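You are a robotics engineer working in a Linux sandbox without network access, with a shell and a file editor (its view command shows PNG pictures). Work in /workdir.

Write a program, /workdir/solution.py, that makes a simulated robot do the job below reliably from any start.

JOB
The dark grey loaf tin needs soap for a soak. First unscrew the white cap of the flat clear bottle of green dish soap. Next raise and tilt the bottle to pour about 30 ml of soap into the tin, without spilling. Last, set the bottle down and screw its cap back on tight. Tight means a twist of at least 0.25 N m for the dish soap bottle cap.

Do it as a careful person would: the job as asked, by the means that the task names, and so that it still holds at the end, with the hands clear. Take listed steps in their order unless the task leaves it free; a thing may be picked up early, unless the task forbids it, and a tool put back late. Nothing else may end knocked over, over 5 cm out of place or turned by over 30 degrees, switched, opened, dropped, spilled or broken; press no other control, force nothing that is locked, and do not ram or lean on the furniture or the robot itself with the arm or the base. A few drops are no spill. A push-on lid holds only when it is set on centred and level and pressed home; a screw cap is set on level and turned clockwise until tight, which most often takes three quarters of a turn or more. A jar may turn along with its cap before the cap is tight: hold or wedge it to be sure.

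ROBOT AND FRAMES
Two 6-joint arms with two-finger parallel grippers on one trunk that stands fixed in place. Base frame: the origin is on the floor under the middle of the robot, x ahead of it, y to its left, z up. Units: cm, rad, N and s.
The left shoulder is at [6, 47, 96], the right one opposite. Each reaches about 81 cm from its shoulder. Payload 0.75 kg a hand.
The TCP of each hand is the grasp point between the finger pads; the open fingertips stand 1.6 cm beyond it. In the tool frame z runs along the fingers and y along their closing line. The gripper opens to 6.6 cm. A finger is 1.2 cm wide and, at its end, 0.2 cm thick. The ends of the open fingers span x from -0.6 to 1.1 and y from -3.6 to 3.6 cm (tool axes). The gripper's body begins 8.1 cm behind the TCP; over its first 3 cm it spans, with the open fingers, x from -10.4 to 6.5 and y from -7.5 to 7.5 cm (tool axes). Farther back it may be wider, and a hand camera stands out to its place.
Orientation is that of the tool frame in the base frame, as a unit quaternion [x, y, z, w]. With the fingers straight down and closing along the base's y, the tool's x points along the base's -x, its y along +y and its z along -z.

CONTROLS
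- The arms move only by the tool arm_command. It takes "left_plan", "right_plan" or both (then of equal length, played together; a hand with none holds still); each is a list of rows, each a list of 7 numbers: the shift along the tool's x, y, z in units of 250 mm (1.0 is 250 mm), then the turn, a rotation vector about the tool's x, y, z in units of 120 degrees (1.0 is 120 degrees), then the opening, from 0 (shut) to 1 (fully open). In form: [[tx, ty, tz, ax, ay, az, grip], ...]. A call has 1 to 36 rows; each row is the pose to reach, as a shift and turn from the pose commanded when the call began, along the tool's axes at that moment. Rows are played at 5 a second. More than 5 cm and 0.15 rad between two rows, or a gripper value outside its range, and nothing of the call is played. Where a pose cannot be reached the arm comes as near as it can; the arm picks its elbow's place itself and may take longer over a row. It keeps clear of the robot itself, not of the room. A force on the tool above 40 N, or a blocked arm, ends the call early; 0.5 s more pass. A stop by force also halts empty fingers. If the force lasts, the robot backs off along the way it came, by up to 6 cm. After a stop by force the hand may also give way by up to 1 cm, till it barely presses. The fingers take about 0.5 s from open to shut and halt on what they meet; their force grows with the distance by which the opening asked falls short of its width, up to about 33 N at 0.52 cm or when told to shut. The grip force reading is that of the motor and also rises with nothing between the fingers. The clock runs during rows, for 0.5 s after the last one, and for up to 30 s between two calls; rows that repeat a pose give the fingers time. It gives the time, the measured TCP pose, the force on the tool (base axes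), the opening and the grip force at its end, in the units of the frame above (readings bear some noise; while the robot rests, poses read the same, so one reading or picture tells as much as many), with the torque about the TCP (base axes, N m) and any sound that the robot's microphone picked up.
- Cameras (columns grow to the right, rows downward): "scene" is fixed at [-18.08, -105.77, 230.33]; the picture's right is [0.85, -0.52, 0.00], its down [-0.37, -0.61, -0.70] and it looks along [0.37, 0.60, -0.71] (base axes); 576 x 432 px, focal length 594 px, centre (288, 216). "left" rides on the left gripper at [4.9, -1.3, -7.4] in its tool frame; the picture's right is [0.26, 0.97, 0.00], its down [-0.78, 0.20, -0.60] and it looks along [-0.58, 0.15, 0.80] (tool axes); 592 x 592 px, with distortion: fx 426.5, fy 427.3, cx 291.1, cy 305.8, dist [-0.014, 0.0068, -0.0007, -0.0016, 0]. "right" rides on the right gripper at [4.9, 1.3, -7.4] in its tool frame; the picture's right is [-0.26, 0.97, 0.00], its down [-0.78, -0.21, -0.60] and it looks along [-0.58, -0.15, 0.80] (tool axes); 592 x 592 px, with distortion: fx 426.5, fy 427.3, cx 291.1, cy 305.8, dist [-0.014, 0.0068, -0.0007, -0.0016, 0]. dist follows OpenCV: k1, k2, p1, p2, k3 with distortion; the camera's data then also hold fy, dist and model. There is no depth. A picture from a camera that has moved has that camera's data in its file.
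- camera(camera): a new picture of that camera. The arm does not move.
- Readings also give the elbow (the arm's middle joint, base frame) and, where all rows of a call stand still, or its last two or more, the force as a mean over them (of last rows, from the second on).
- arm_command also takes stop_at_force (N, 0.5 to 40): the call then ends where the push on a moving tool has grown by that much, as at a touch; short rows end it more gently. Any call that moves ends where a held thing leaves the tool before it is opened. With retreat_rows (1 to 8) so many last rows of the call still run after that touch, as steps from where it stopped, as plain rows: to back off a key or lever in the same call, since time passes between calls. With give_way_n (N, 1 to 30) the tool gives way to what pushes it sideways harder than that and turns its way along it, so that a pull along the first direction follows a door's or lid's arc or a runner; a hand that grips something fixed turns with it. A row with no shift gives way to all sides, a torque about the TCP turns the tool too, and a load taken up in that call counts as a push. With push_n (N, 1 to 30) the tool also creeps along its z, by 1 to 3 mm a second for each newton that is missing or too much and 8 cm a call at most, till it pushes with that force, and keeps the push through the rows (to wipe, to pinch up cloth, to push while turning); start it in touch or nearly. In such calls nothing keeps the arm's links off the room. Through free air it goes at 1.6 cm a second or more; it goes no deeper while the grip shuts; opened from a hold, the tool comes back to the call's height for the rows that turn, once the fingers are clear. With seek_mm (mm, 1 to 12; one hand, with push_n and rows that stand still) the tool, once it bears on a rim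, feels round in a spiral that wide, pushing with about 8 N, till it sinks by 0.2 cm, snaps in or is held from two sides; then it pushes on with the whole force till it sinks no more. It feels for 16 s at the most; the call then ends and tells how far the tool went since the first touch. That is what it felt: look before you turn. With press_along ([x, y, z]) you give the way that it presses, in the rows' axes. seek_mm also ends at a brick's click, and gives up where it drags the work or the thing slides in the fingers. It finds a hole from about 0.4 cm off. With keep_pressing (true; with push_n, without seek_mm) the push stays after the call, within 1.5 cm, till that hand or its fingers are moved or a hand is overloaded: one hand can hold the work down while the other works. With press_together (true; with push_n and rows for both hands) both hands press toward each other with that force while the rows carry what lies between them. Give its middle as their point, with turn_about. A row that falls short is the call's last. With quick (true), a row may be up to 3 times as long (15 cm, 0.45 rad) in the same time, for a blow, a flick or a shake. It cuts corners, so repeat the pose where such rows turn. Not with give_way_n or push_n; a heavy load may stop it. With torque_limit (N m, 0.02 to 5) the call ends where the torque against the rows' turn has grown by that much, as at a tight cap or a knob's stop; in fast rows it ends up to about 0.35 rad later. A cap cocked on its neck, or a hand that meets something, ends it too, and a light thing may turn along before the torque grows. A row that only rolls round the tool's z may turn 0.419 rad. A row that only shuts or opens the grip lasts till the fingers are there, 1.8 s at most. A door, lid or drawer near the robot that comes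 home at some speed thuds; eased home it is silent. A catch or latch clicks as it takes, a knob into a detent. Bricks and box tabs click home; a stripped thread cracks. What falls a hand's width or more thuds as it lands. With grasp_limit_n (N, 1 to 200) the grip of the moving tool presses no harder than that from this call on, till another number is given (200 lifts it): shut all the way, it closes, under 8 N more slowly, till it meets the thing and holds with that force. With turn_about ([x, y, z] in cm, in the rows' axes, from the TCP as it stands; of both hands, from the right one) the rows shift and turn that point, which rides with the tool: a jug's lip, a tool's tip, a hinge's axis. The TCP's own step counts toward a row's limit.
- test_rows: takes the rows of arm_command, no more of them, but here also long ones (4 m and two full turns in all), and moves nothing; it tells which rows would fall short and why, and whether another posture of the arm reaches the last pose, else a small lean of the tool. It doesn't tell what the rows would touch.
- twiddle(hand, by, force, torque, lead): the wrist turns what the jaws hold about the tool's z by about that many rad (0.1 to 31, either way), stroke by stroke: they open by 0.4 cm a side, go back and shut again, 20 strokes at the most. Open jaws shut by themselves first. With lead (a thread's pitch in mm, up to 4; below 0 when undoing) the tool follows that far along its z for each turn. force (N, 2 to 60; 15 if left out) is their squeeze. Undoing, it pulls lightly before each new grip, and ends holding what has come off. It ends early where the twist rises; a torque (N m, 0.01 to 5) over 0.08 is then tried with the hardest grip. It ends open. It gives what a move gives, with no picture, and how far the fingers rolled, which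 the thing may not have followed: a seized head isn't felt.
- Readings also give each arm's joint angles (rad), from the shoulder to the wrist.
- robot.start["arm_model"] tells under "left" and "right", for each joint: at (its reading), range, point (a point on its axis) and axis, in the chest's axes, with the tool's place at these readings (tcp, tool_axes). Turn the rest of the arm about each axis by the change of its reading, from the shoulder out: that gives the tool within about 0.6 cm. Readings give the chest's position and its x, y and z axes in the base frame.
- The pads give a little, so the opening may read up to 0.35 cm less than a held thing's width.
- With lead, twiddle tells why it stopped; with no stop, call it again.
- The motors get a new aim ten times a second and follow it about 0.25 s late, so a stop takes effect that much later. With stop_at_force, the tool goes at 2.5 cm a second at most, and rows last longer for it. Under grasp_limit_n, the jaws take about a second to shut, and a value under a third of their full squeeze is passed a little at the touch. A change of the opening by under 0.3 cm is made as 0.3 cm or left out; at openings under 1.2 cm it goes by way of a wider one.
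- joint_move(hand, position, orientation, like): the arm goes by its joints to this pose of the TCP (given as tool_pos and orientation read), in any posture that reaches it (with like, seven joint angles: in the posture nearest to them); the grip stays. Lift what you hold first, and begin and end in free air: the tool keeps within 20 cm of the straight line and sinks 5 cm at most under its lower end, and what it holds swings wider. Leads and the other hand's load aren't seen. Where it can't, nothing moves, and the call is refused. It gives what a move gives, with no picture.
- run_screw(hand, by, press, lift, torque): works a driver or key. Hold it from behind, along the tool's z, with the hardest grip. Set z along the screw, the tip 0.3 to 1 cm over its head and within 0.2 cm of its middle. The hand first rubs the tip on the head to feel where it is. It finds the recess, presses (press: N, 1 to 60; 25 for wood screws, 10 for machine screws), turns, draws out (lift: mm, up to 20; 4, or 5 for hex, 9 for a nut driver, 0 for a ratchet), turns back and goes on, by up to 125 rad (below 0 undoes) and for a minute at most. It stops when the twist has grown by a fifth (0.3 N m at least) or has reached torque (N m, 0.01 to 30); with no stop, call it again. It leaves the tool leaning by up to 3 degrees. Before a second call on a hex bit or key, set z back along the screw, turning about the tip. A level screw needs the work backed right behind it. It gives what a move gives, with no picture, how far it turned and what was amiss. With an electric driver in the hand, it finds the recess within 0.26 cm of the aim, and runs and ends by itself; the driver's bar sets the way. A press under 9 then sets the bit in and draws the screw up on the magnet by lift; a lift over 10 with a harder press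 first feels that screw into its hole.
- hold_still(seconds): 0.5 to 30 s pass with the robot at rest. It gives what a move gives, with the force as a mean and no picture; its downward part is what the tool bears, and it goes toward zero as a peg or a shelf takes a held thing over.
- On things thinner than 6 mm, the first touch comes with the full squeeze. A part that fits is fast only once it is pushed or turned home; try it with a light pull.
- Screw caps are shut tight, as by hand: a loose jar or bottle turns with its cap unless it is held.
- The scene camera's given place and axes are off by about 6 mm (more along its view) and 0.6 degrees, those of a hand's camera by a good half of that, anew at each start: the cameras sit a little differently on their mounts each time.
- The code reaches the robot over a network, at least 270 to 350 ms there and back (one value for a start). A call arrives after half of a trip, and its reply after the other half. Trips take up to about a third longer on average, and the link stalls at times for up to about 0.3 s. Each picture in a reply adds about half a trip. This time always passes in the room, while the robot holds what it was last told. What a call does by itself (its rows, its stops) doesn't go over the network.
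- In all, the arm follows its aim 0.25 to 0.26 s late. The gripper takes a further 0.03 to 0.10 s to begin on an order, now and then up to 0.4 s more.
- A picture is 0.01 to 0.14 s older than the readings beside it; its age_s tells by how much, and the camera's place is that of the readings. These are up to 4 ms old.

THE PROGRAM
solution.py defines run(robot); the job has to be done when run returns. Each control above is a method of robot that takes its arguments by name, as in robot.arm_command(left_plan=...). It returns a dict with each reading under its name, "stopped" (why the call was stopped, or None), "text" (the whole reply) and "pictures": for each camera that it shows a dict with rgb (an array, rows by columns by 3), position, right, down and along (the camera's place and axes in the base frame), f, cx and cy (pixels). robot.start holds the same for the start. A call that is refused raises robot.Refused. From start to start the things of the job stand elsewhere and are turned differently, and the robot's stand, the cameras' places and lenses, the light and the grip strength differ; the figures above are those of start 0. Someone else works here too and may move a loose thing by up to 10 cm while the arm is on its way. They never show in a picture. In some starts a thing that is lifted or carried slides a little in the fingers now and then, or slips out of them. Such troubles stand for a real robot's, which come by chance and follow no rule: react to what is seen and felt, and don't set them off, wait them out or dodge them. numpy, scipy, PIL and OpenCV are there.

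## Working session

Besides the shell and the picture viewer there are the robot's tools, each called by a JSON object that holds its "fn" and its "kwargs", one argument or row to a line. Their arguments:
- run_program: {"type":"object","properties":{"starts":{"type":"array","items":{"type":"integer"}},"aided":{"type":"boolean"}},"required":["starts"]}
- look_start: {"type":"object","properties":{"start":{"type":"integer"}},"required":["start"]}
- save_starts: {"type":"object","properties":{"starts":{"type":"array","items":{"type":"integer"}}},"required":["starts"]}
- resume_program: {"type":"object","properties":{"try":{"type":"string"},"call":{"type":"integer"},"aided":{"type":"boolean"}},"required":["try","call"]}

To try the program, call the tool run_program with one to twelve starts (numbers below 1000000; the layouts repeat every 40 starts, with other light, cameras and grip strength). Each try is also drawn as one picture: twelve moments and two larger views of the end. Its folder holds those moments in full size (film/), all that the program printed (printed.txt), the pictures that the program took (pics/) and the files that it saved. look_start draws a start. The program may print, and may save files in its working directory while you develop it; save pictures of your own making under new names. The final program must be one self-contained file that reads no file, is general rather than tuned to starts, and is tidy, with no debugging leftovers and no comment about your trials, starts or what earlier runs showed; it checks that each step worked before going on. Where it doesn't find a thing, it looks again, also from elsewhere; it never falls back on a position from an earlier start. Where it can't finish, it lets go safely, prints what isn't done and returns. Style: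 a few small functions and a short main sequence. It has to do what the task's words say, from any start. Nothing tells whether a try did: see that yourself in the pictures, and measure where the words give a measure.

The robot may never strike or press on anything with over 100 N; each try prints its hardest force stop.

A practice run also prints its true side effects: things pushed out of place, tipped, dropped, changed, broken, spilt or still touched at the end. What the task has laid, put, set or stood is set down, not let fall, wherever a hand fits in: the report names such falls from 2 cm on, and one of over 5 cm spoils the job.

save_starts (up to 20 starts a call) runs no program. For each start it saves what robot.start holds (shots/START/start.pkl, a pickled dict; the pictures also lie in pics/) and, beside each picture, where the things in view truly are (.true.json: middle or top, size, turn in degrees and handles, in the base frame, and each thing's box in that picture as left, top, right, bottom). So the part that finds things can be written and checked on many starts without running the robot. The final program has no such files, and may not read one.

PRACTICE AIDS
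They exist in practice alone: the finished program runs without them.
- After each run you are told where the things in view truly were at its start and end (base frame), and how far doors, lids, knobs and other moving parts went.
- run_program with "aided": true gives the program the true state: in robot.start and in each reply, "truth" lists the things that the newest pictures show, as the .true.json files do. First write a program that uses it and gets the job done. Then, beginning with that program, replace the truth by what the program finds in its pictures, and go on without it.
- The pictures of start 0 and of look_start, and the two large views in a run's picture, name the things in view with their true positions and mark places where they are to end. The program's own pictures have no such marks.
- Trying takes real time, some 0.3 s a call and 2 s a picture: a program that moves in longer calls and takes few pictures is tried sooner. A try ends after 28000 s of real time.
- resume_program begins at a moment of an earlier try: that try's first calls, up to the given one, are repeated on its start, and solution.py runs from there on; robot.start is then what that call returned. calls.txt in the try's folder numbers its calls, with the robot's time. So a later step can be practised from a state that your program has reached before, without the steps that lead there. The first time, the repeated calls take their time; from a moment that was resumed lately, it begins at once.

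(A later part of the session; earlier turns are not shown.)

```bash
cd /workdir && cat src/c_see.py
```

```text
# ---------------------------------------------------------------- shapes

def rings(sections, power=2.0, count=48):
    """Level superellipses, one for each (height, half length, half width)."""
    height, a, b = np.array(sections, float).T[:, :, None]
    t = np.linspace(0, 2 * np.pi, count, endpoint=False)
    radius = (np.abs(np.cos(t)) ** power + np.abs(np.sin(t)) ** power) ** (-1 / power)
    return np.stack(np.broadcast_arrays(a * radius * np.cos(t), b * radius * np.sin(t), height), axis=-1)


def along_loop(points):
    return np.roll(points, -1, axis=-2) - np.roll(points, 1, axis=-2)


def skin(sections, power=2.0, spacing=0.25):
    """Points and normals of a smooth surface through the sections."""
    sections = np.array(sections, float)
    run = np.r_[0, np.cumsum(np.linalg.norm(np.diff(sections[:, :2], axis=0), axis=1))]
    points = rings(np.transpose([np.interp(np.arange(0, run[-1], spacing), run, c) for c in sections.T]), power)
    return points, unit(np.cross(along_loop(points), np.gradient(points, axis=0)))


def oblong(height, a, b, corner):
    """A level rectangle with round corners, as evenly spaced points."""
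    t = np.linspace(0, 2 * np.pi, 41) + 1e-3
    way = np.c_[np.cos(t), np.sin(t)]
    line = np.sign(way) * [a - corner, b - corner] + corner * way
    run = np.r_[0, np.cumsum(np.linalg.norm(np.diff(line, axis=0), axis=1))]
    return np.c_[np.transpose([np.interp(np.arange(0, run[-1], 0.8), run, c) for c in line.T]),
                 np.full(len(np.arange(0, run[-1], 0.8)), height)]


def label(low, high, half, side):
    """The border of a label on one of the bottle's flat sides."""
    x, z, _ = rings([(0, half, (high - low) / 2)], 4)[0].T
    z = z + (low + high) / 2
    a, b = (np.interp(z, *np.transpose(BODY)[[0, k]]) for k in (1, 2))
    return np.c_[x, side * b * (1 - np.abs(x / a) ** 2.6) ** (1 / 2.6), z]


class Shape:
    """Smooth surfaces and closed lines, about a point on the worktop."""

    def __init__(self, skins=(), loops=(), hidden=None):
        self.skins, self.loops, self.hidden = skins, loops, hidden

    def outline(self, eye):
        """Points of the edges that show from eye, and the way that they run."""
        parts = [(loop, along_loop(loop)) for loop in self.loops]
        for points, normals in self.skins:
            front = np.sum(normals * (points - eye), axis=-1) < 0
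            rim = front & ~ndimage.minimum_filter(front, footprint=[[0, 1, 0], [1, 1, 1], [0, 1, 0]], mode="nearest")
            parts.append((points[rim], np.cross(normals[rim], points[rim] - eye)))
        points, ways = (np.concatenate(column) for column in zip(*parts))
        shown = ~self.hidden(points, eye) if self.hidden else np.ones(len(points), bool)
        return points[shown], ways[shown]


def crossing(points, eye, height):
    """Where the sight lines to the points pass through a height."""
    return (eye + (points - eye) * ((eye[2] - height) / (eye[2] - points[..., 2:])))[..., :2]


def behind_rim(points, eye):
    return (points[..., 2] < 6) & np.any(np.abs(crossing(points, eye, 6.7)) > [11.6, 5.6], axis=-1)


def behind_cap(points, eye):
    return (points[:, 2] < 19.5) & (np.min([np.linalg.norm(crossing(points, eye, h), axis=1) for h in (20, 21.6)], 0) < 1.5)


BODY = [(0, 3.0, 1.5), (0.05, 3.4, 1.85), (0.4, 3.7, 2.1), (3, 3.92, 2.25), (4.5, 3.95, 2.25), (8, 3.75, 2.2),
        (10, 3.5, 2.1), (12.5, 3.33, 2.0), (14, 3.55, 2.1), (15.5, 3.8, 2.2), (16.5, 3.6, 2.15), (17.5, 3.1, 2.1),
        (18.3, 2.4, 1.9), (18.9, 1.3, 1.3)]
CAP_SKIN = skin([(h, r, r) for h, r in ((19.9, 1.3), (19.9, 1.58), (20.3, 1.58), (20.4, 1.48), (21.55, 1.46),
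                                        (21.7, 1.3), (21.7, 1.0))], spacing=0.1)
CAP_RIM = rings([(21.62, 1.42, 1.42)])[0]
CAP = Shape([CAP_SKIN], [CAP_RIM])
BOTTLE = Shape([CAP_SKIN, skin(BODY, 2.6, 0.4)], [CAP_RIM, label(1.7, 13, 3.0, -1), label(2.7, 10.6, 2.6, 1)], behind_cap)
OPEN = Shape([skin(BODY, 2.6, 0.4)], list(rings([(21.3, 1.27, 1.27), (21.3, 1.05, 1.05)])))
TIN = Shape([], [oblong(6.65, 12.5, 6.5, 1.6), oblong(6.65, 11.7, 5.7, 0.9), oblong(0.3, 10.5, 4.5, 0.5)], behind_rim)
FLOOR = np.mgrid[-10.4:10.5:0.2, -4.4:4.5:0.2, 0.4:1].T[0]
INSIDE = np.mgrid[-8.5:8.6:0.5, -2.5:2.6:0.5, 0:1].reshape(3, -1).T       # where the soap may land
PINCHES = np.array([[x, y, 0] for x in (-7, -3.5, 0, 3.5, 7) for y in (-6.1, 6.1)]
                   + [[-12.1, 0, 90], [12.1, 0, 90]])                     # places on the rim, and the way that it runs


# ---------------------------------------------------------------- pictures

LEFT_CAMERA = np.array([4.9, -1.3, -7.4])
PAST_FINGERS = turn([0, 1, 0], 11) @ turn(UP, 15)        # tool axes for which z shows in the picture's free strip


class View:
    """A picture of a hand's camera, with its edges and the part that the fingers leave free."""
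    FINGER = np.array([[-0.8, -0.1, 1.8], [1.3, -0.1, 1.8], [-2.2, 0, -5], [-2.2, 3.2, -5], [2.9, 3.2, -5]])

    def __init__(self, picture, arm):
        self.lens = np.array([[picture["f"], 0, picture["cx"]], [0, picture.get("fy", picture["f"]), picture["cy"]],
                              [0, 0, 1]])
        self.rgb = cv2.undistort(np.asarray(picture["rgb"], np.uint8), self.lens,
                                 np.array(picture.get("dist", [0] * 5), float)).astype(np.float32)
        self.eye, self.pivot = np.array(picture["position"]), arm.pos
        self.axes = np.array([picture["right"], picture["down"], picture["along"]])
        self.free = np.zeros(self.rgb.shape[:2], np.uint8)
        self.free[4:-4, 4:-4] = 1
        for side in (1, -1):
            self.hide((self.FINGER + [0, arm.opening / 2, 0]) * [1, side, 1] @ arm.axes.T + arm.pos)
        smooth = np.sqrt(cv2.GaussianBlur(self.rgb, (0, 0), 0.8) + 8)
        gradient = cv2.Sobel(smooth, -1, 1, 0) + 1j * cv2.Sobel(smooth, -1, 0, 1)
        power = np.sum(np.abs(gradient) ** 2, axis=2)
        self.edges = np.sum(gradient ** 2, axis=2) / (power + 3)

    def pixels(self, points):
        """Places in the picture as column + i row."""
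        q = (points - self.eye) @ (self.lens @ self.axes).T
        return (q[..., 0] + 1j * q[..., 1]) / np.maximum(q[..., 2], 0.5)

    def hide(self, points):
        at = self.pixels(points)
        cv2.fillConvexPoly(self.free, cv2.convexHull(np.c_[at.real, at.imag].astype(np.int32)), 0)

    def sample(self, image, at):
        rows, columns = image.shape[:2]
        return image[np.clip(at.imag + 0.5, 0, rows - 1).astype(int), np.clip(at.real + 0.5, 0, columns - 1).astype(int)]

    def place(self, points, poses):
        """Where the camera takes the points to be; a pose is x, y, z, yaw and the camera's own lean."""
        lean = Rotation.from_rotvec(poses[:, 4:] @ np.eye(2, 3), degrees=True).as_matrix()
        spin = Rotation.from_rotvec(poses[:, 3:4] * UP, degrees=True).as_matrix()
        shift = np.einsum("mij,mj->mi", lean, poses[:, :3] - self.pivot) + self.pivot
        return points @ np.swapaxes(lean @ spin, 1, 2) + shift[:, None]

    def trace(self, shape, pose, poses):
        points, ways = shape.outline(turn(UP, -pose[3]) @ (self.eye - pose[:3]))
        at = self.pixels(self.place(points, poses))
        way = self.pixels(self.place(points + 0.1 * unit(ways), poses)) - at
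        return at, way / (np.abs(way) + 1e-9)

    def match(self, shape, pose, poses, blur):
        """For each pose, how well the picture's edges follow the outline, and what share of it is in view."""
        field, scores = ndimage.gaussian_filter(self.edges * self.free, blur) * self.free, []
        for part in np.array_split(poses, len(poses) // 500 + 1):
            at, way = self.trace(shape, pose, part)
            scores.append([-(self.sample(field, at) * np.conj(way) ** 2).real.mean(axis=1),
                           self.sample(self.free, at).mean(axis=1)])
        return np.hstack(scores)

    def caps(self, middle, reach):
        """The places within reach of middle over which something looks like a white cap, best first."""
        middle = np.r_[middle[:2], COUNTER, 0, 0, 0]
        grid = middle + np.mgrid[-reach:reach:0.25, -reach:reach:0.25].T @ np.eye(2, 6)
        poses, pale = grid.reshape(-1, 6), self.rgb.min(axis=2)
        top = self.pixels(self.place(rings([(CAP_TOP, 0.8, 0.8)], count=8)[0], poses))
        white = np.minimum(self.sample(pale, top).min(axis=1) / np.percentile(pale, 99), 1)
        score = (self.match(CAP, middle, poses, 2)[0] * white ** 2).reshape(grid.shape[:2])
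        peaks = score == ndimage.maximum_filter(score, 15)
        return grid[peaks][np.argsort(-score[peaks]), :3]

    def find(self, shape, guess, span, coarse=0.5, count=4000, pin=None):
        """The pose within span of guess (x, y, z, yaw) at which the shape's edges fit best, and how well.

        With pin, the search begins with poses that show the shape's axis at that height where guess does.
        """
        rng = np.random.default_rng(0)
        guess, span = np.r_[guess, 0, 0], np.r_[span, 8, 8]
        poses, best = guess + span * rng.uniform(-1, 1, (count, 6)) * [1, 1, 0.5, 1, 0.7, 0.7], guess
        if pin:
            seems = self.place(np.array([pin * UP]), poses)[:, 0]
            poses[:, :2] += crossing(guess[:3] + pin * UP, self.eye, seems[:, 2:]) - seems[:, :2]
        widest = coarse * self.lens[0, 0] / np.linalg.norm(guess[:3] + 15 * UP - self.eye)
        for blur in np.geomspace(max(widest, 1.5), 0.6, 12):
            fits, seen = self.match(shape, best, poses, blur)
            off = ((poses - guess) / (span + 1e-6)) ** 2
            cost = 0.03 * off[:, [2, 4, 5]].sum(axis=1) + (off.max(axis=1) > 1) - fits / (seen + 0.3)
            order = np.argsort(cost)[:40]
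            best, fit = poses[order[0]], fits[order[0]] / max(seen[order[0]], 0.4)
            at, way = self.trace(shape, best, best + 0.02 * np.r_[np.zeros((1, 6)), np.diag(span)])
            slope = (((at[1:] - at[0]) * np.conj(way[0])).imag / (0.02 * blur))[:, self.sample(self.free, at[0]) > 0]
            spread = np.linalg.inv(slope @ slope.T / max(slope.shape[1], 1) + 12 * np.eye(6))
            steps = rng.multivariate_normal(np.zeros(6), 0.3 * spread, (24, 40)) * span
            poses = np.r_[poses[order], (poses[order] + steps).reshape(-1, 6)]
        return best, fit
```

```bash
cd /workdir && cat src/d_job.py
```

```text
# ---------------------------------------------------------------- finding things

def overview(arm, heading, pitch):
    """A picture from high up, and the middle of the worktop that it shows."""
    axes = attitude(heading, pitch, 165)
    arm.go(arm.shoulder + 23 * ahead(heading) + 50.5 * UP + arm.HAND * axes[:, 2], axes, within=4)
    return arm.look(), arm.shoulder + 62 * ahead(heading)


def find_tin(left):
    """The tin's pose, and the x of the worktop's front edge, where its speckles end."""
    for heading, pitch in ((-35, 38), (-20, 34), (-50, 42), (-35, 30)):
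        view, middle = overview(left, heading, pitch)
        tin, fit = view.find(TIN, [*middle[:2], COUNTER, 0], [22, 25, 1.5, 100], 0.8, 30000)
        if fit > 0.6:
            x, y = np.mgrid[45:18:-0.25, 0:28:0.125]
            at = view.pixels(view.place(np.dstack([x, y, 0 * x]).reshape(-1, 3), tin[None] * [0, 0, 1, 0, 1, 1]))
            grey = np.log(view.sample(view.rgb, at.reshape(x.shape)).mean(axis=2) + 10)
            grain = np.median(np.abs(ndimage.gaussian_filter1d(grey, 1.5) - ndimage.gaussian_filter1d(grey, 4)), axis=1)
            return tin, x[np.argmax(np.cumsum(grain - 0.45 * np.percentile(grain, 80))), 0]
    raise Failed("the tin is not to be seen")


def search_bottle(view, middle, reach):
    """The pose of the bottle under one of the white caps in view, or None."""
    for place in view.caps(middle, reach)[:4]:
        bottle, fit = max((view.find(BOTTLE, [*place, yaw], [7, 7, 2, 30], 0.3, 1500, CAP_TOP)
                           for yaw in range(0, 360, 45)), key=lambda found: found[1])
        if fit > 0.47:
            return bottle
    return None


def close_in(arm, bottle, pitch, roll, looks):
    """The bottle's pose as this arm reads it, from looks ever nearer to its top; None if it isn't there."""
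    for back, above, reach in looks:
        if bottle is not None:
            heading = arm.facing(bottle)
            arm.go(on_top(bottle, above) - back * ahead(heading), attitude(heading, pitch, roll), within=1)
            bottle = search_bottle(arm.look(), bottle, reach)
    return bottle


def from_front(right, guess):
    return close_in(right, guess, 0, 165, ((12, 6, 13), (5.5, 2.5, 5)))


def from_above(left, guess):
    """Two looks half a turn apart cancel the camera's own offset."""
    first = close_in(left, guess, 90, 0, ((8, 6, 12), (0, 2.5, 4)))
    if first is None:
        raise Failed("the left hand doesn't see the bottle")
    left.go(on_top(first, 2.5), attitude(left.facing(first), 90, 160), 0.8)
    second, fit = left.look().find(BOTTLE, first[:4], [2, 2, 1, 20], 0.25)
    return (first + second) / 2 if fit > 0.4 else first


def find_bottle(right):
    for heading, pitch in ((36, 32), (50, 36), (22, 32), (62, 45), (36, 24)):
        bottle = from_front(right, search_bottle(*overview(right, heading, pitch), 24))
        if bottle is not None:
            return bottle
    raise Failed("the bottle is not to be seen")


def floor_colour(view, tin):
    """The logarithm of the colours on the tin's floor; nan where it doesn't show."""
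    at = view.pixels(view.place(FLOOR.reshape(-1, 3), tin[None])).reshape(FLOOR.shape[:2])
    shown = view.sample(view.free, at) & ~behind_rim(FLOOR, turn(UP, -tin[3]) @ (view.eye - tin[:3]))
    return np.where(shown[..., None], np.log(view.sample(cv2.GaussianBlur(view.rgb, (0, 0), 1), at) + 10), np.nan)


def puddle(change):
    """The soap in ml, from the part of the floor that has turned green or gleams beside the green."""
    green, light = change @ [-0.5, 1, -0.5] > 0.06, change[..., 0]
    parts, count = ndimage.label(ndimage.binary_opening(green, iterations=2))
    if not count:
        return 0.0
    sizes = np.bincount(parts.ravel()) * (np.arange(count + 1) > 0)
    gleam = light > np.nanmedian(light[~green]) + 0.14
    wet = ndimage.binary_dilation(sizes[parts] > 0.15 * sizes.max(), iterations=10, mask=green | gleam).astype(np.uint8)
    cv2.fillConvexPoly(wet, cv2.convexHull(cv2.findNonZero(wet)), 1)
    nearest_shown = ndimage.distance_transform_edt(np.isnan(light), return_distances=False, return_indices=True)
    return FILM * 0.2 ** 2 * wet[tuple(nearest_shown)].sum()


def on_top(bottle, above=0.0):
    return bottle[:3] + (CAP_TOP + above) * UP


def plumb(pose):
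    """The turn that sets a hand truly level, from the lean that its camera saw."""
    return Rotation.from_rotvec([*pose[4:], 0], degrees=True).as_matrix()


def on_tin(points, tin):
    return np.asarray(points) @ turn(UP, tin[3]).T + tin[:3]


def tin_gap(points, tin):
    beyond = np.abs((points - tin[:3]) @ turn(UP, tin[3]))[..., :2] - [12.5, 6.5]
    return np.linalg.norm(np.maximum(beyond, 0), axis=-1) + np.minimum(beyond.max(axis=-1), 0)


def worktop_points(x_from, x_to, y_from, y_to):
    return np.mgrid[x_from:x_to:0.5, y_from:y_to:0.5, COUNTER:COUNTER + 1].reshape(3, -1).T


# ---------------------------------------------------------------- the job

class Job:
    def __init__(self, robot):
        self.robot, self.left, self.right = robot, Arm(robot, "left"), Arm(robot, "right")
        self.spot = None             # where the bottle is opened and closed
        self.dragged = np.zeros(3)   # how far the tin has been drawn from its place
        self.trail = []              # the right arm's way since it raised the open bottle
        self.cap = "tight"
        self.soap = 0.0

    # The tin

    def drag_tin(self, shift):
        """The left hand pinches the tin's rim, well away from the bottle, and slides it along."""
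        left, tin = self.left, self.tin
        rims, walls = on_tin(PINCHES * [1, 1, 0] + 6.2 * UP, tin), tin[3] + PINCHES[:, 2]
        room = 57 - np.maximum(left.distance(rims), left.distance(rims + shift))
        if self.spot is not None:
            room = np.minimum(room, np.linalg.norm((rims - self.spot)[:, :2], axis=1) - 15)
        best = np.argmax(room - 0.9 * np.maximum(room, 0) - [2 * abs(ahead(wall) @ unit(shift)) for wall in walls])
        rim, heading = rims[best], left.facing(rims[best])
        axes = plumb(tin) @ attitude(heading, 80, wrap(heading - walls[best], 180))
        try:
            left.go(rim - 20 * axes[:, 2], axes, 8)
            left.go(rim - 6 * axes[:, 2], axes, 1)
            left.go(rim, axes, 0.5, step=1.5)
            if left.fingers(0) > 0.15:
                left.glide(rim + shift, axes)
        except Failed as trouble:
            print("The tin wasn't moved:", trouble)
        left.withdraw(7)
        left.go(left.pos - 13 * left.axes[:, 2], within=8)
        self.tin, _ = find_tin(left)
        moved = (self.tin - tin)[:3] * [1, 1, 0]
        self.dragged += moved if np.linalg.norm(moved) < np.linalg.norm(shift) + 3 else shift

    def pull_tin(self, reach):
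        """Draw the tin nearer if the bottle's mouth wouldn't get well over it."""
        self.tin, _ = find_tin(self.left)
        for _ in range(4):
            short = self.right.distance(on_tin(INSIDE, self.tin)).min() - reach
            if short > 0:
                self.drag_tin(-(short + 1.5) * ahead(self.right.facing(self.tin)))

    def return_tin(self):
        """Slide the tin back if it has been drawn far."""
        for _ in range(4):
            if np.linalg.norm(self.dragged) > 3.3:
                self.tin, _ = find_tin(self.left)
                self.drag_tin(unit(self.dragged) - self.dragged)
        self.park()

    # Getting hold of the bottle

    def choose_spot(self):
        """A place for the bottle that both hands reach, clear of the tin and of the worktop's edge."""
        self.tin, edge = find_tin(self.left)

        def room(p):
            hand = p + np.array([[-8, -7.5, 0], [-14, -7.5, 0]]) @ turn(UP, self.right.facing(p)).T
            return min(2 * (p[0] - edge - 4.5), tin_gap(p, self.tin) - 6, tin_gap(hand, self.tin).min() - 2,
                       42 - self.left.distance(p), 75.5 - self.right.distance(p))
        self.spot = max(worktop_points(edge, 50, 0, 40), key=room)
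        self.heading = self.right.facing(self.spot)

    def way_round_tin(self, start):
        """The corner of the shortest way to the spot that keeps the bottle off the tin."""
        corners = worktop_points(self.spot[0] - 2, max(start[0], self.spot[0]) + 1,
                                 min(start[1], self.spot[1]) - 5, self.spot[1])
        share = np.linspace(0.1, 1, 19)[:, None, None]
        legs = [end + share * (corners - end) for end in (start, self.spot)]
        gap = tin_gap(np.concatenate(legs), self.tin).min(axis=0)
        length = sum(np.linalg.norm((corners - end)[:, :2], axis=1) for end in (start, self.spot))
        return corners[np.argmin(length - 20 * np.minimum(gap, 8))]

    def fetch(self):
        """The right hand takes the bottle by its cap and stands it where both hands reach it."""
        right = self.right
        bottle = find_bottle(right)
        cap, heading = on_top(bottle, -0.95), right.facing(bottle)
        axes = plumb(bottle) @ attitude(heading, 0)
        right.go(cap - 5.5 * ahead(heading) + 3 * UP, axes, 1)
        right.go(cap - 4.5 * ahead(heading), axes, 0.3)
        right.go(cap, axes, 0.3, step=1.5)
        if not 2.4 < right.fingers(0) < 3.3:
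            raise Failed("the right hand missed the cap")
        right.rest()
        self.choose_spot()
        right.go(cap + 1.5 * UP, axes, 0.4, step=1.5)
        for place in (self.way_round_tin(bottle[:3]), self.spot):
            right.glide(np.r_[place[:2], cap[2] + 1.5], turn(UP, right.facing(place) - heading) @ axes)
        right.lower(np.r_[self.spot[:2], cap[2]], turn(UP, self.heading - heading) @ axes)
        self.let_go()

    def park(self):
        """The left hand waits above the height of the bottle and out of its way."""
        self.left.go(self.left.shoulder + [21, 0, 24], attitude(0, 90), within=3)

    def let_go(self):
        """Both hands open and draw back, where they are low enough to be near something."""
        if self.left.pos[2] < COUNTER + 26:
            self.left.withdraw(max(COUNTER + 26 - self.left.pos[2], 3.5))
        self.park()
        if self.right.pos[2] < COUNTER + 26:
            self.right.withdraw(7)
            self.right.withdraw(8)

    def grip_cap(self, bottle, roll):
        left = self.left
        self.upright = plumb(bottle) @ attitude(left.facing(bottle), 90)
        axes = self.upright @ turn(UP, roll)
        left.go(on_top(bottle, 2.5), axes, 0.4)
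        left.go(on_top(bottle, -0.5), axes, 0.15, step=1.5)
        left.rest()
        return 2.6 < left.fingers(0) < 3.3

    def square_up(self):
        """The left hand turns the bottle until its narrow side faces the right hand."""
        left, bottle = self.left, self.spot
        for _ in range(4):
            bottle = self.bottle = from_above(left, bottle)
            askew = wrap(self.heading - bottle[3], 180)
            if abs(askew) < 10:
                return self.park()
            if self.grip_cap(bottle, 80):
                left.roll(-np.radians(askew), rate=0.15)
            left.withdraw(3)
        raise Failed("the bottle couldn't be turned to suit the right hand")

    def hold_bottle(self):
        right = self.right
        bottle = from_front(right, self.bottle)
        if bottle is None or np.linalg.norm(bottle[:2] - self.bottle[:2]) > 5:
            raise Failed("the right hand doesn't see the bottle where it stood")
        self.offset, self.level = (bottle - self.bottle)[:3] * [1, 1, 0], plumb(bottle)
        waist, axes = self.stand = bottle[:3] + WAIST_HEIGHT * UP, self.level @ attitude(self.heading, 0)
        right.go(on_top(bottle, 2.5) - 8 * ahead(self.heading), axes, 1)
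        right.go(waist - 7 * ahead(self.heading), axes, 0.4)
        self.grip_waist()

    def grip_waist(self):
        """The right hand closes on the bottle's flat sides and holds it down on the worktop."""
        right = self.right
        right.fingers(1)
        right.go(*self.stand, 0.3, step=1.5)
        if not 3.5 < right.fingers(0) < 4.6:
            raise Failed("the right hand didn't get hold of the bottle")
        right.rest(1.5)

    # Opening

    def right_height(self):
        self.right.read(self.robot.hold_still(seconds=0.5))
        return self.right.pos[2]

    def unscrew(self):
        left = self.left
        for _ in range(3):
            if self.grip_cap(from_above(left, self.bottle), 160):
                self.seat, standing, self.cap = left.pos, self.right_height(), "loose"
                left.roll(-2.8, rise=0.3, rate=0.25)
                left.fingers(0.8)
                left.roll(2.8)
                left.fingers(0)
                left.roll(-5.6, rise=0.4, rate=0.25)
                left.go(self.seat + 2 * UP, step=1, within=3)
                if left.fingers(0) > 2.6 and left.pos[2] - self.seat[2] - (self.right_height() - standing) > 1.2:
                    self.cap = "off"
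                    left.go(self.seat + 4 * UP, within=1, step=2)
                    return self.park()
                left.go(self.seat + 0.5 * UP, step=1)
            left.withdraw(4)
        raise Failed("the cap didn't come off")

    def open_bottle(self):
        for tries_left in range(5)[::-1]:
            try:
                self.fetch()
                self.square_up()
                self.hold_bottle()
                return self.unscrew()
            except Failed as trouble:
                if not tries_left or self.cap != "tight":
                    raise
                print("Beginning again:", trouble)
                self.let_go()

    # Pouring

    def carry(self, pos, axes):
        """Take the open bottle to a pose that it will pass again on its way back."""
        self.right.go(pos, axes, within=1.5, step=2.5)
        self.trail.append(self.right.joints)

    def raise_bottle(self):
        """Lift the bottle into a pose in which the wrist bends down, the way that leaves it room to roll."""
        right, (waist, axes) = self.right, self.stand
        for _ in range(3):
            try:
                right.go(waist + 1.5 * UP, axes, step=1.5)
                self.carry(waist + 8 * UP, axes)
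                return self.carry(right.shoulder + 66 * ahead(self.heading) + 22 * UP, attitude(self.heading, 15))
            except Slipped:
                self.trail = []
                self.grip_waist()
        raise Failed("the bottle keeps slipping out of the right hand")

    def tipped(self, point, tilt):
        """The right hand's pose with the bottle tilted so far towards a point."""
        heading = self.right.facing(point) - 25
        pos = point + self.offset - (COUNTER + MOUTH_HEIGHT - self.stand[0][2]) * ahead(heading + 90)
        pos[2] = COUNTER + np.interp(tilt, [30, READY], [WAIST_HEIGHT + 11, 19.2])
        return pos, self.level @ attitude(heading, 0, -tilt)

    def pour_point(self):
        """The point nearest to the tin's middle over which the right hand can bring the bottle's mouth."""
        points = on_tin(INSIDE, self.tin)
        stretch = np.array([self.right.stretch(*self.tipped(p, READY)) for p in points])
        if stretch.min() > 0.999:
            raise Failed("the tin stands out of reach")
        return points[np.argmin(np.linalg.norm(INSIDE * [1, 3, 0], axis=1) + 2000 * np.maximum(stretch - 0.985, 0))]

    def watch_tin(self):
        """The left hand, cap and all, goes to a place high beside the tin and looks at it past its fingers."""
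        left, heading = self.left, self.left.facing(self.tin) - 10
        for pitch in range(68, 40, -2):
            eye = self.tin[:3] + 3 * UP - 42 * attitude(heading, pitch)[:, 2]
            axes = attitude(heading, pitch, wrap(heading - self.tin[3] + 150, 180) - 60) @ PAST_FINGERS
            if left.stretch(eye - axes @ LEFT_CAMERA, axes) < 0.97:
                break
        left.go(eye - axes @ LEFT_CAMERA, axes, within=2)
        left.rest()
        return left.look()

    def aim_mouth(self):
        """Bring the bottle's mouth over the tin, where it stands now; gives a picture of that."""
        for tilt in (0, 30):
            self.carry(*self.tipped(self.pour_point(), tilt))
        for _ in range(5):
            self.right.go(*self.tipped(self.pour_point(), READY), within=0.4, step=2)
            self.right.rest()
            view = self.watch_tin()
            tin, fit = view.find(TIN, self.tin[:4], [12, 12, 1.5, 40], 0.6, 20000)
            before, self.tin = self.tin, tin if fit > 0.5 else find_tin(self.left)[0]
            if fit > 0.5 and np.linalg.norm((tin - before)[:2]) < 1:
                return view
        raise Failed("the bottle couldn't be aimed at the tin")

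    def pour(self):
        """Dip the bottle's mouth again and again, deeper while little runs, until the puddle has its size."""
        self.raise_bottle()
        first, tilt = self.aim_mouth(), READY + 10
        while tilt < 125:
            self.right.roll(-np.radians(tilt - READY), rate=0.12)
            self.right.roll(np.radians(tilt - READY), rate=0.12)
            view = self.left.look()
            then, now = (v.match(TIN, self.tin, self.tin[None], 3)[0, 0] for v in (first, view))
            if now < 0.4 * then:
                raise Failed("the tin is no longer where it stood")
            before, self.soap = self.soap, puddle(floor_colour(view, self.tin) - floor_colour(first, self.tin))
            gain, missing = self.soap - before, SOAP - self.soap
            if missing < 1 + max(gain, 0) / 2:
                return
            tilt += 2.5 if self.soap < 0.5 else np.clip((min(missing, 5) - gain) / 3, -1, 1.2)
        raise Failed("too little soap came out")

    # Closing

    def set_down(self):
        right, (waist, axes) = self.right, self.stand
        self.park()
        if self.trail:
            while self.trail:
                right.drive(self.trail.pop(), step=2.5)
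            right.go(waist + 4 * UP, axes, 0.4, step=2)
            right.lower(waist + 2 * UP, axes)
            right.rest()
            self.grip_waist()

    def over_neck(self, axes):
        """Where the left hand has to be for the cap to sit tight, from a picture of both cap and neck."""
        left, out = self.left, ahead(self.left.facing(self.seat))
        for back, above in ((3, 3), (4, 4.5), (2.2, 3.5)):
            left.go(self.seat + above * UP - back * out, axes, 0.5)
            view = left.look()
            cap, cap_fit = view.find(CAP, [*(left.pos - (CAP_TOP - 0.2) * UP), 0], [1, 1, 1.5, 0], 0.1)
            view.hide(view.place(CAP_SKIN[0].reshape(-1, 3), cap[None])[0])
            neck, neck_fit = view.find(OPEN, [*self.seat[:2], COUNTER, self.heading], [2.5, 2.5, 1, 15], 0.2, 6000)
            if cap_fit > 0.5 and neck_fit > 0.3:
                return left.pos + np.diff(view.place(np.array([MOUTH_HEIGHT * UP]), np.array([cap, neck])), axis=0)[0, 0]
        return self.seat

    def seat_cap(self):
        """Set the cap on the neck, and feel round with it until it sinks over the rim."""
        left, axes = self.left, self.upright @ turn(UP, -160)
        left.go(self.seat + 7 * UP - 8 * ahead(left.facing(self.seat)), axes, within=2)
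        for _ in range(4):
            goal = self.over_neck(axes)
            left.go(goal + 3 * UP, axes, 0.3)
            left.go(goal + 2 * UP, axes, 0.12, step=1)
            left.bear_down([left.aim] * 10)
            for radius in (0.25, 0.4, 0.55, 0.7, 0.85, 1.0, None):
                if left.opening < 2.5:
                    raise Slipped("the cap is lost")
                if -0.5 < left.pos[2] - goal[2] < 0.85:
                    self.cap = "loose"
                    return
                if radius:
                    left.stir(radius)
            left.go(goal + 3.5 * UP, axes, 1, step=1)
        raise Failed("the cap didn't go onto the neck")

    def tighten(self):
        """Turn clockwise, stroke by stroke, until the twist has risen twice in a row; tells whether it ran true."""
        left, stops, turned = self.left, 0, 0
        for _ in range(7):
            before = left.joints[6]
            stopped = left.roll(before + 2.8, rise=-0.15, rate=0.15, torque_limit=0.33)
            turned += before - left.joints[6]
            stops = stops + 1 if stopped and "torque" in stopped else 0
            left.rest()
            if stops > 1 and before - left.joints[6] < 0.6:
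                return turned > 3
            left.fingers(0.8)
            left.roll(left.joints[6])
            left.fingers(0)
        return False

    def close_bottle(self):
        self.set_down()
        for tries_left in range(3)[::-1]:
            self.seat_cap()
            if self.tighten():
                self.cap = "tight"
                return self.let_go()
            if tries_left:
                self.left.withdraw(4)
                self.unscrew()
        raise Failed("the cap doesn't get tight")

    def lay_cap_down(self):
        if self.cap == "off" and self.left.opening > 2.5:
            place = self.spot + [0, 15, CAP_HEIGHT]
            axes = attitude(self.left.facing(place), 90)
            self.left.go(place + 26 * UP, axes, 2)
            self.left.glide(place + 3 * UP, axes)
            self.left.lower(place + 0.5 * UP, axes)

    def give_up(self):
        for step in ([self.set_down] if self.trail else []) + [self.lay_cap_down, self.let_go]:
            try:
                step()
            except (Failed, self.robot.Refused) as trouble:
                print("While letting go:", trouble)


def run(robot):
    job = Job(robot)
    try:
        for reach in (POUR_REACH, POUR_REACH - 4):
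            job.pull_tin(reach)
            job.open_bottle()
            try:
                job.pour()
            except Failed as trouble:
                print("The pouring was broken off:", trouble)
            job.close_bottle()
            if job.soap > 0:
                break
        job.return_tin()
    except (Failed, robot.Refused) as trouble:
        print("The job is not finished:", trouble)
        job.give_up()
    print(f"About {job.soap:.0f} ml of {SOAP:.0f} ml are in the tin; the cap is {job.cap}.")
```

```bash
cd /workdir && cat build.sh dev/hook.py dev/ed.py dev/show.sh dev/sum.py dev/e14.py; ls dev runs | head -150
```

```text
cd /workdir; cat src/a_head.py src/b_arm.py src/c_see.py src/d_job.py $@ > solution.py; python -m py_compile solution.py

# ---- development logging
import re, pickle, builtins, traceback, sys
_out = open('out.txt', 'w')
def log(*a): builtins.print(*a, file=_out, flush=True)
def print(*a): log('SAYS', *a); builtins.print(*a)
np.set_printoptions(precision=2, suppress=True, linewidth=170)
def _where():
    f = sys._getframe(2); names = []
    while f and f.f_code.co_name != 'run':
        names.append(f.f_code.co_name); f = f.f_back
    return '<'.join(n for n in names if n not in ('send', 'drive', '<listcomp>', '<genexpr>', 'job', '_run', 'look', 'look_from', '_find', '_search', 'g', 'attempt'))
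class Spy:
    def __init__(s, robot):
        s._r = robot; s.start = robot.start; s.Refused = robot.Refused; s.LOG = []; s.last = robot.start; s.n = 0; s.T = {}; s.note(robot.start)
    def note(s, r):
        for t in r.get('truth', []): s.T[t['name']] = t
    def brief(s):
        return ' '.join(f"{k}{t['centre']} y{t['yaw']:.0f} t{t['tilt']}" for k, t in (('B', s.T.get('dish soap bottle')), ('C', s.T.get('dish soap bottle cap'))) if t)
    def __getattr__(s, name):
        f = getattr(s._r, name)
        def call(**k):
            r = f(**k); s.n += 1; s.note(r)
            if name == 'camera':
                c = k['camera']
                s.LOG.append(dict(tag=_where(), cam=c, n=s.n, pic=r['pictures'][c], r=dict(truth=list(s.T.values())), last={a: b for a, b in s.last.items() if a not in ('pictures', 'truth', 'arm_model')}))
                log(f'{s.n} PIC{len(s.LOG) - 1} {c} {_where()}')
            elif 'time' in r:
                s.last = r; h = k.get('hand') or ('left' if 'left_plan' in k else 'right')
                ex = ' | '.join(l for l in r['text'].split('\n') if not re.match('(left|right)(_| joints allow)|chest|time|stops so', l))
                log(f"{s.n} {r['time']:.0f}s {h[0]} {_where()} {np.array(r[h + '_tool_pos'])} o{r[h + '_opening']} q{np.array(r[h + '_joint angles'])[[0, 1, 3, 4, 5, 6]]} F{np.round(r[h + '_ft_force'])} Mz{r[h + '_moment'][2]} {s.brief()} {r['stopped'] or ''} {ex}")
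            return r
        return call
_SPY = [None]; _quiet = [0]; _all = []
def _report(shape, pose, fit, guess, span):
    spy = _SPY[0]; nm = {id(BOTTLE): 'BOTTLE', id(TIN): 'TIN', id(CAP): 'CAP', id(OPEN): 'OPEN'}.get(id(shape), '?')
    t = spy.T.get({'TIN': 'loaf tin', 'CAP': 'dish soap bottle cap'}.get(nm, 'dish soap bottle')); e = ''
    if t and nm != '?':
        c = np.array(t['centre'], float)
        if nm in ('BOTTLE', 'OPEN') and 'dish soap bottle cap' in spy.T and nm == 'BOTTLE': c = np.array(spy.T['dish soap bottle cap']['centre'], float)
        d = pose[:3] - c + [0, 0, {'TIN': 3.5, 'OPEN': 10.7}.get(nm, 20.8)]; e = f"err{d} yaw{wrap(pose[3] - t['yaw'], 180):.0f}" + (' MISS' if np.linalg.norm(d) > 4 else '')
    spy.LOG[-1].setdefault('fits', []).append((nm, pose, fit, np.array(guess, float), span))
    log(f'   FIT {nm} {fit:.2f} {pose} {e}')
_find0 = View.find
def _find(self, shape, guess, span, *a, **k):
    pose, fit = _find0(self, shape, guess, span, *a, **k)
    _all.append((pose, fit))
    if not _quiet[0]: _report(shape, pose, fit, guess, span)
    return pose, fit
View.find = _find
_search0 = search_bottle
def _search(view, middle, reach):
    _quiet[0] = 1; _all.clear()
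    try: pose = _search0(view, middle, reach)
    finally: _quiet[0] = 0
    p, fit = max(_all, key=lambda f: f[1])
    _report(BOTTLE, p, fit, middle, reach)
    if pose is None or len(_all) > 8: log('   SEARCH', len(_all) // 8, 'NONE' if pose is None else '')
    return pose
search_bottle = _search
_puddle0 = puddle
def puddle(g):
    v = _puddle0(g); w = ndimage.binary_opening(g @ [-.5, 1, -.5] > .06, iterations=2); J = _JOB[0]; e = ''
    if v > .5:
        c = FLOOR[w].mean(0); d = on_tin(c, J.tin) - J.pour_point(); h = J.right.facing(J.tin) - 25
        e = f'at{c[:2]} off{(d @ turn(UP, h + 90))[:2]}'
    log(f'   SOAP {v:.1f} {e} shown{np.isfinite(g).mean():.2f}'); return v
_JOB = [None]; _init0 = Job.__init__
def _init(self, robot): _init0(self, robot); _JOB[0] = self
Job.__init__ = _init
def _after(name, *attrs):
    f = getattr(Job, name, None)
    def g(self, *a, **k):
        r = f(self, *a, **k); log('   NOTE', name, *[f'{t}={getattr(self, t, None)}' for t in attrs], r if r is not None else ''); return r
    if f: setattr(Job, name, g)
_after('choose_spot', 'spot'); _after('over_neck', 'seat'); _after('pour', 'soap'); _after('hold_bottle', 'offset'); _after('tighten'); _after('drag_tin', 'dragged')
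def side_view(robot):
    right = Arm(robot, 'right'); right.read(robot.hold_still(seconds=.5))
    b = np.array(robot.T['dish soap bottle']['centre']); h = right.facing(b); R = attitude(h + 9, 36, -12)
    for d, z in ((22, 108), (18, 99)):
        pos = np.array([b[0], b[1], z]) - d * ahead(h) - R @ [4.9, 1.3, -7.4]
        if z > 100:
            right.read(robot.joint_move(hand='right', position=pos.tolist(), orientation=Rotation.from_matrix(R).as_quat().tolist())); right.aim = (pos, R)
        else: right.send(between(right.aim, (pos, R)))
    right.look()
_run = run
def run(robot):
    spy = _SPY[0] = Spy(robot)
    try:
        _run(spy)
        if 'SIDE' in globals(): side_view(spy)
    except Exception: log(traceback.format_exc()); builtins.print(traceback.format_exc()[-600:])
    pickle.dump(spy.LOG, open('log.pkl', 'wb'))
def edit(f, pairs):
    f='/workdir/'+f; s=open(f).read()
    for a,b in pairs:
        if isinstance(a,tuple):
            i=s.index(a[0]); j=s.index(a[1],i); s=s[:i]+b+s[j:]
        else:
            assert s.count(a)==1,(f,a,s.count(a)); s=s.replace(a,b)
    open(f,'w').write(s)
# show.sh RUN PATTERN [after] [width]
grep -E -A${3:-0} "$2" runs/$1/out.txt | grep -v '^--' | sed 's/ q\[[^]]*\]//; s/  */ /g; s/\[ /[/g; s/, /,/g; s/np.float64//g; s/ Mz[-0-9.]*//; s/\. /,/g; s/\.\]/]/' | cut -c1-${4:-150}
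import sys,re,glob
for d in sorted(glob.glob(f'/workdir/runs/{sys.argv[1]}_start*'),key=lambda d:int(d.split('start')[-1])):
    L=[re.sub(r'\s+',' ',l).replace('[ ','[').replace(' ]',']').strip() for l in open(d+'/out.txt')]; o=[]
    fits={}; soap=[]
    for i,l in enumerate(L):
        if l.startswith('FIT'):
            w=l.split(); fits.setdefault(w[1],[]).append(float(w[2]))
            if 'MISS' in l and float(w[2])>.47: o.append(f'MISS({w[1]} {w[2]} {L[i-1].split()[1]})')
        elif l.startswith('SEARCH'): o.append(l[7:]+'@'+L[i-2].split()[1])
        elif l.startswith('SAYS') and 'About' not in l: o.append('"'+l[5:110]+'"')
        elif l.startswith('SOAP'): soap.append(l)
        elif l.startswith('NOTE pour') or ('broken off' in l):
            wet=[s for s in soap if 'off' in s]; f=next((s for s in wet if float(s.split()[1])>2),'')
            o.append(f"dry{len(soap)-len(wet)} "+','.join(str(round(float(s.split()[1]))) for s in wet)+' '+re.sub(r'(\.\d)\d',r'\1',' '.join(f.split()[2:]))); soap=[]
        elif l.startswith('NOTE drag') or 'tighten False' in l: o.append(l[5:])
        elif ('stopped' in l and 'torque' not in l) or 'out of reach' in l: o.append('STOP '+' '.join(l.split()[:4])+' '+l[l.index('stopped') if 'stopped' in l else l.index('out of'):][14:90])
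        elif 'Traceback' in l: o.append('EXC')
    calls=[l for l in L if re.match(r'\d+ \d+s',l)]
    n=lambda p:sum(p in l for l in calls)
    tq=[re.search(r'Mz(\S+)',l).group(1) for l in calls if 'roll<tighten' in l and 'torque' in l]
    end=re.search(r'B\[.*?t\d+ C\[.*?t\d+',calls[-1]) if calls else None
    print(d.split('/')[-1][9:],calls[-1].split()[1] if calls else '',' '.join(f'{k[0]}{min(v):.2f}'.replace('0.','.') for k,v in fits.items()),f"stir{n('stir')} str{n('fingers<tighten')//2+1} Mz{','.join(tq).replace('-0','')}",re.sub(r'C\[[^,]*,[^,]*,','C[',end.group(0).replace(', ',',')) if end else '','|','; '.join(o))
def sync(arm, pos, axes):
    arm.read(arm.robot.joint_move(hand=arm.name, position=list(map(float, pos)), orientation=list(map(float, Rotation.from_matrix(axes).as_quat())), like=list(map(float, arm.joints)))); arm.aim = (np.array(pos), axes)
def run(robot):
    left, right = Arm(robot, 'left'), Arm(robot, 'right'); right.grip = left.grip = 0
    sync(right, right.pos + 1.0 * UP, right.axes)
    h = right.facing(right.pos)
    right.go(right.pos + [-10, -14, 1], turn(UP, -4) @ right.axes, 1, step=2)
    right.roll(-np.radians(90), rate=0.05)
    for k in range(2): robot.hold_still(seconds=15)
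    left.look()
    right.roll(np.radians(90), rate=0.1)
dev:
aim.py
base.py
capslide.py
e1.py
e10.py
e11.py
e12.py
e13.py
e14.py
e15.py
e2.py
e3.py
e4.py
e5.py
e6.py
e7.py
e8.py
e9.py
ed.py
floor.py
fm.py
h.py
hook.py
level.py
level2.py
mock.py
mont.py
ov.py
rect.py
redo.py
show.sh
side.py
side0.py
slide.py
slide2.py
slide3.py
sum.py
t.py
t1.py
t10.py
t2.py
t3.py
t4.py
t5.py
t6.py
t7.py
t8.py
t9.py
top.py

runs:
003_start0
004_start1
005_start1
006_start1
007_start1
008_start2
008_start4
008_start5
009_start13
009_start17
009_start24
009_start3
009_start39
009_start7
010_start7
011_start7
012_start1
013_start1
013_start24
013_start3
014_start1
015_start1
016_start1
017_start1
018_start0
018_start13
018_start16
018_start17
018_start18
018_start2
018_start25
018_start30
018_start31
018_start37
018_start39
018_start9
019_start0
019_start13
019_start16
019_start17
019_start18
019_start2
019_start25
019_start30
019_start31
019_start37
019_start39
019_start9
020_start0
020_start13
020_start16
020_start17
020_start18
020_start2
020_start25
020_start30
020_start31
020_start37
020_start39
020_start9
021_start18
022_start18
023_start18
024_start10
024_start16
024_start17
024_start24
024_start3
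024_start31
024_start37
024_start38
```

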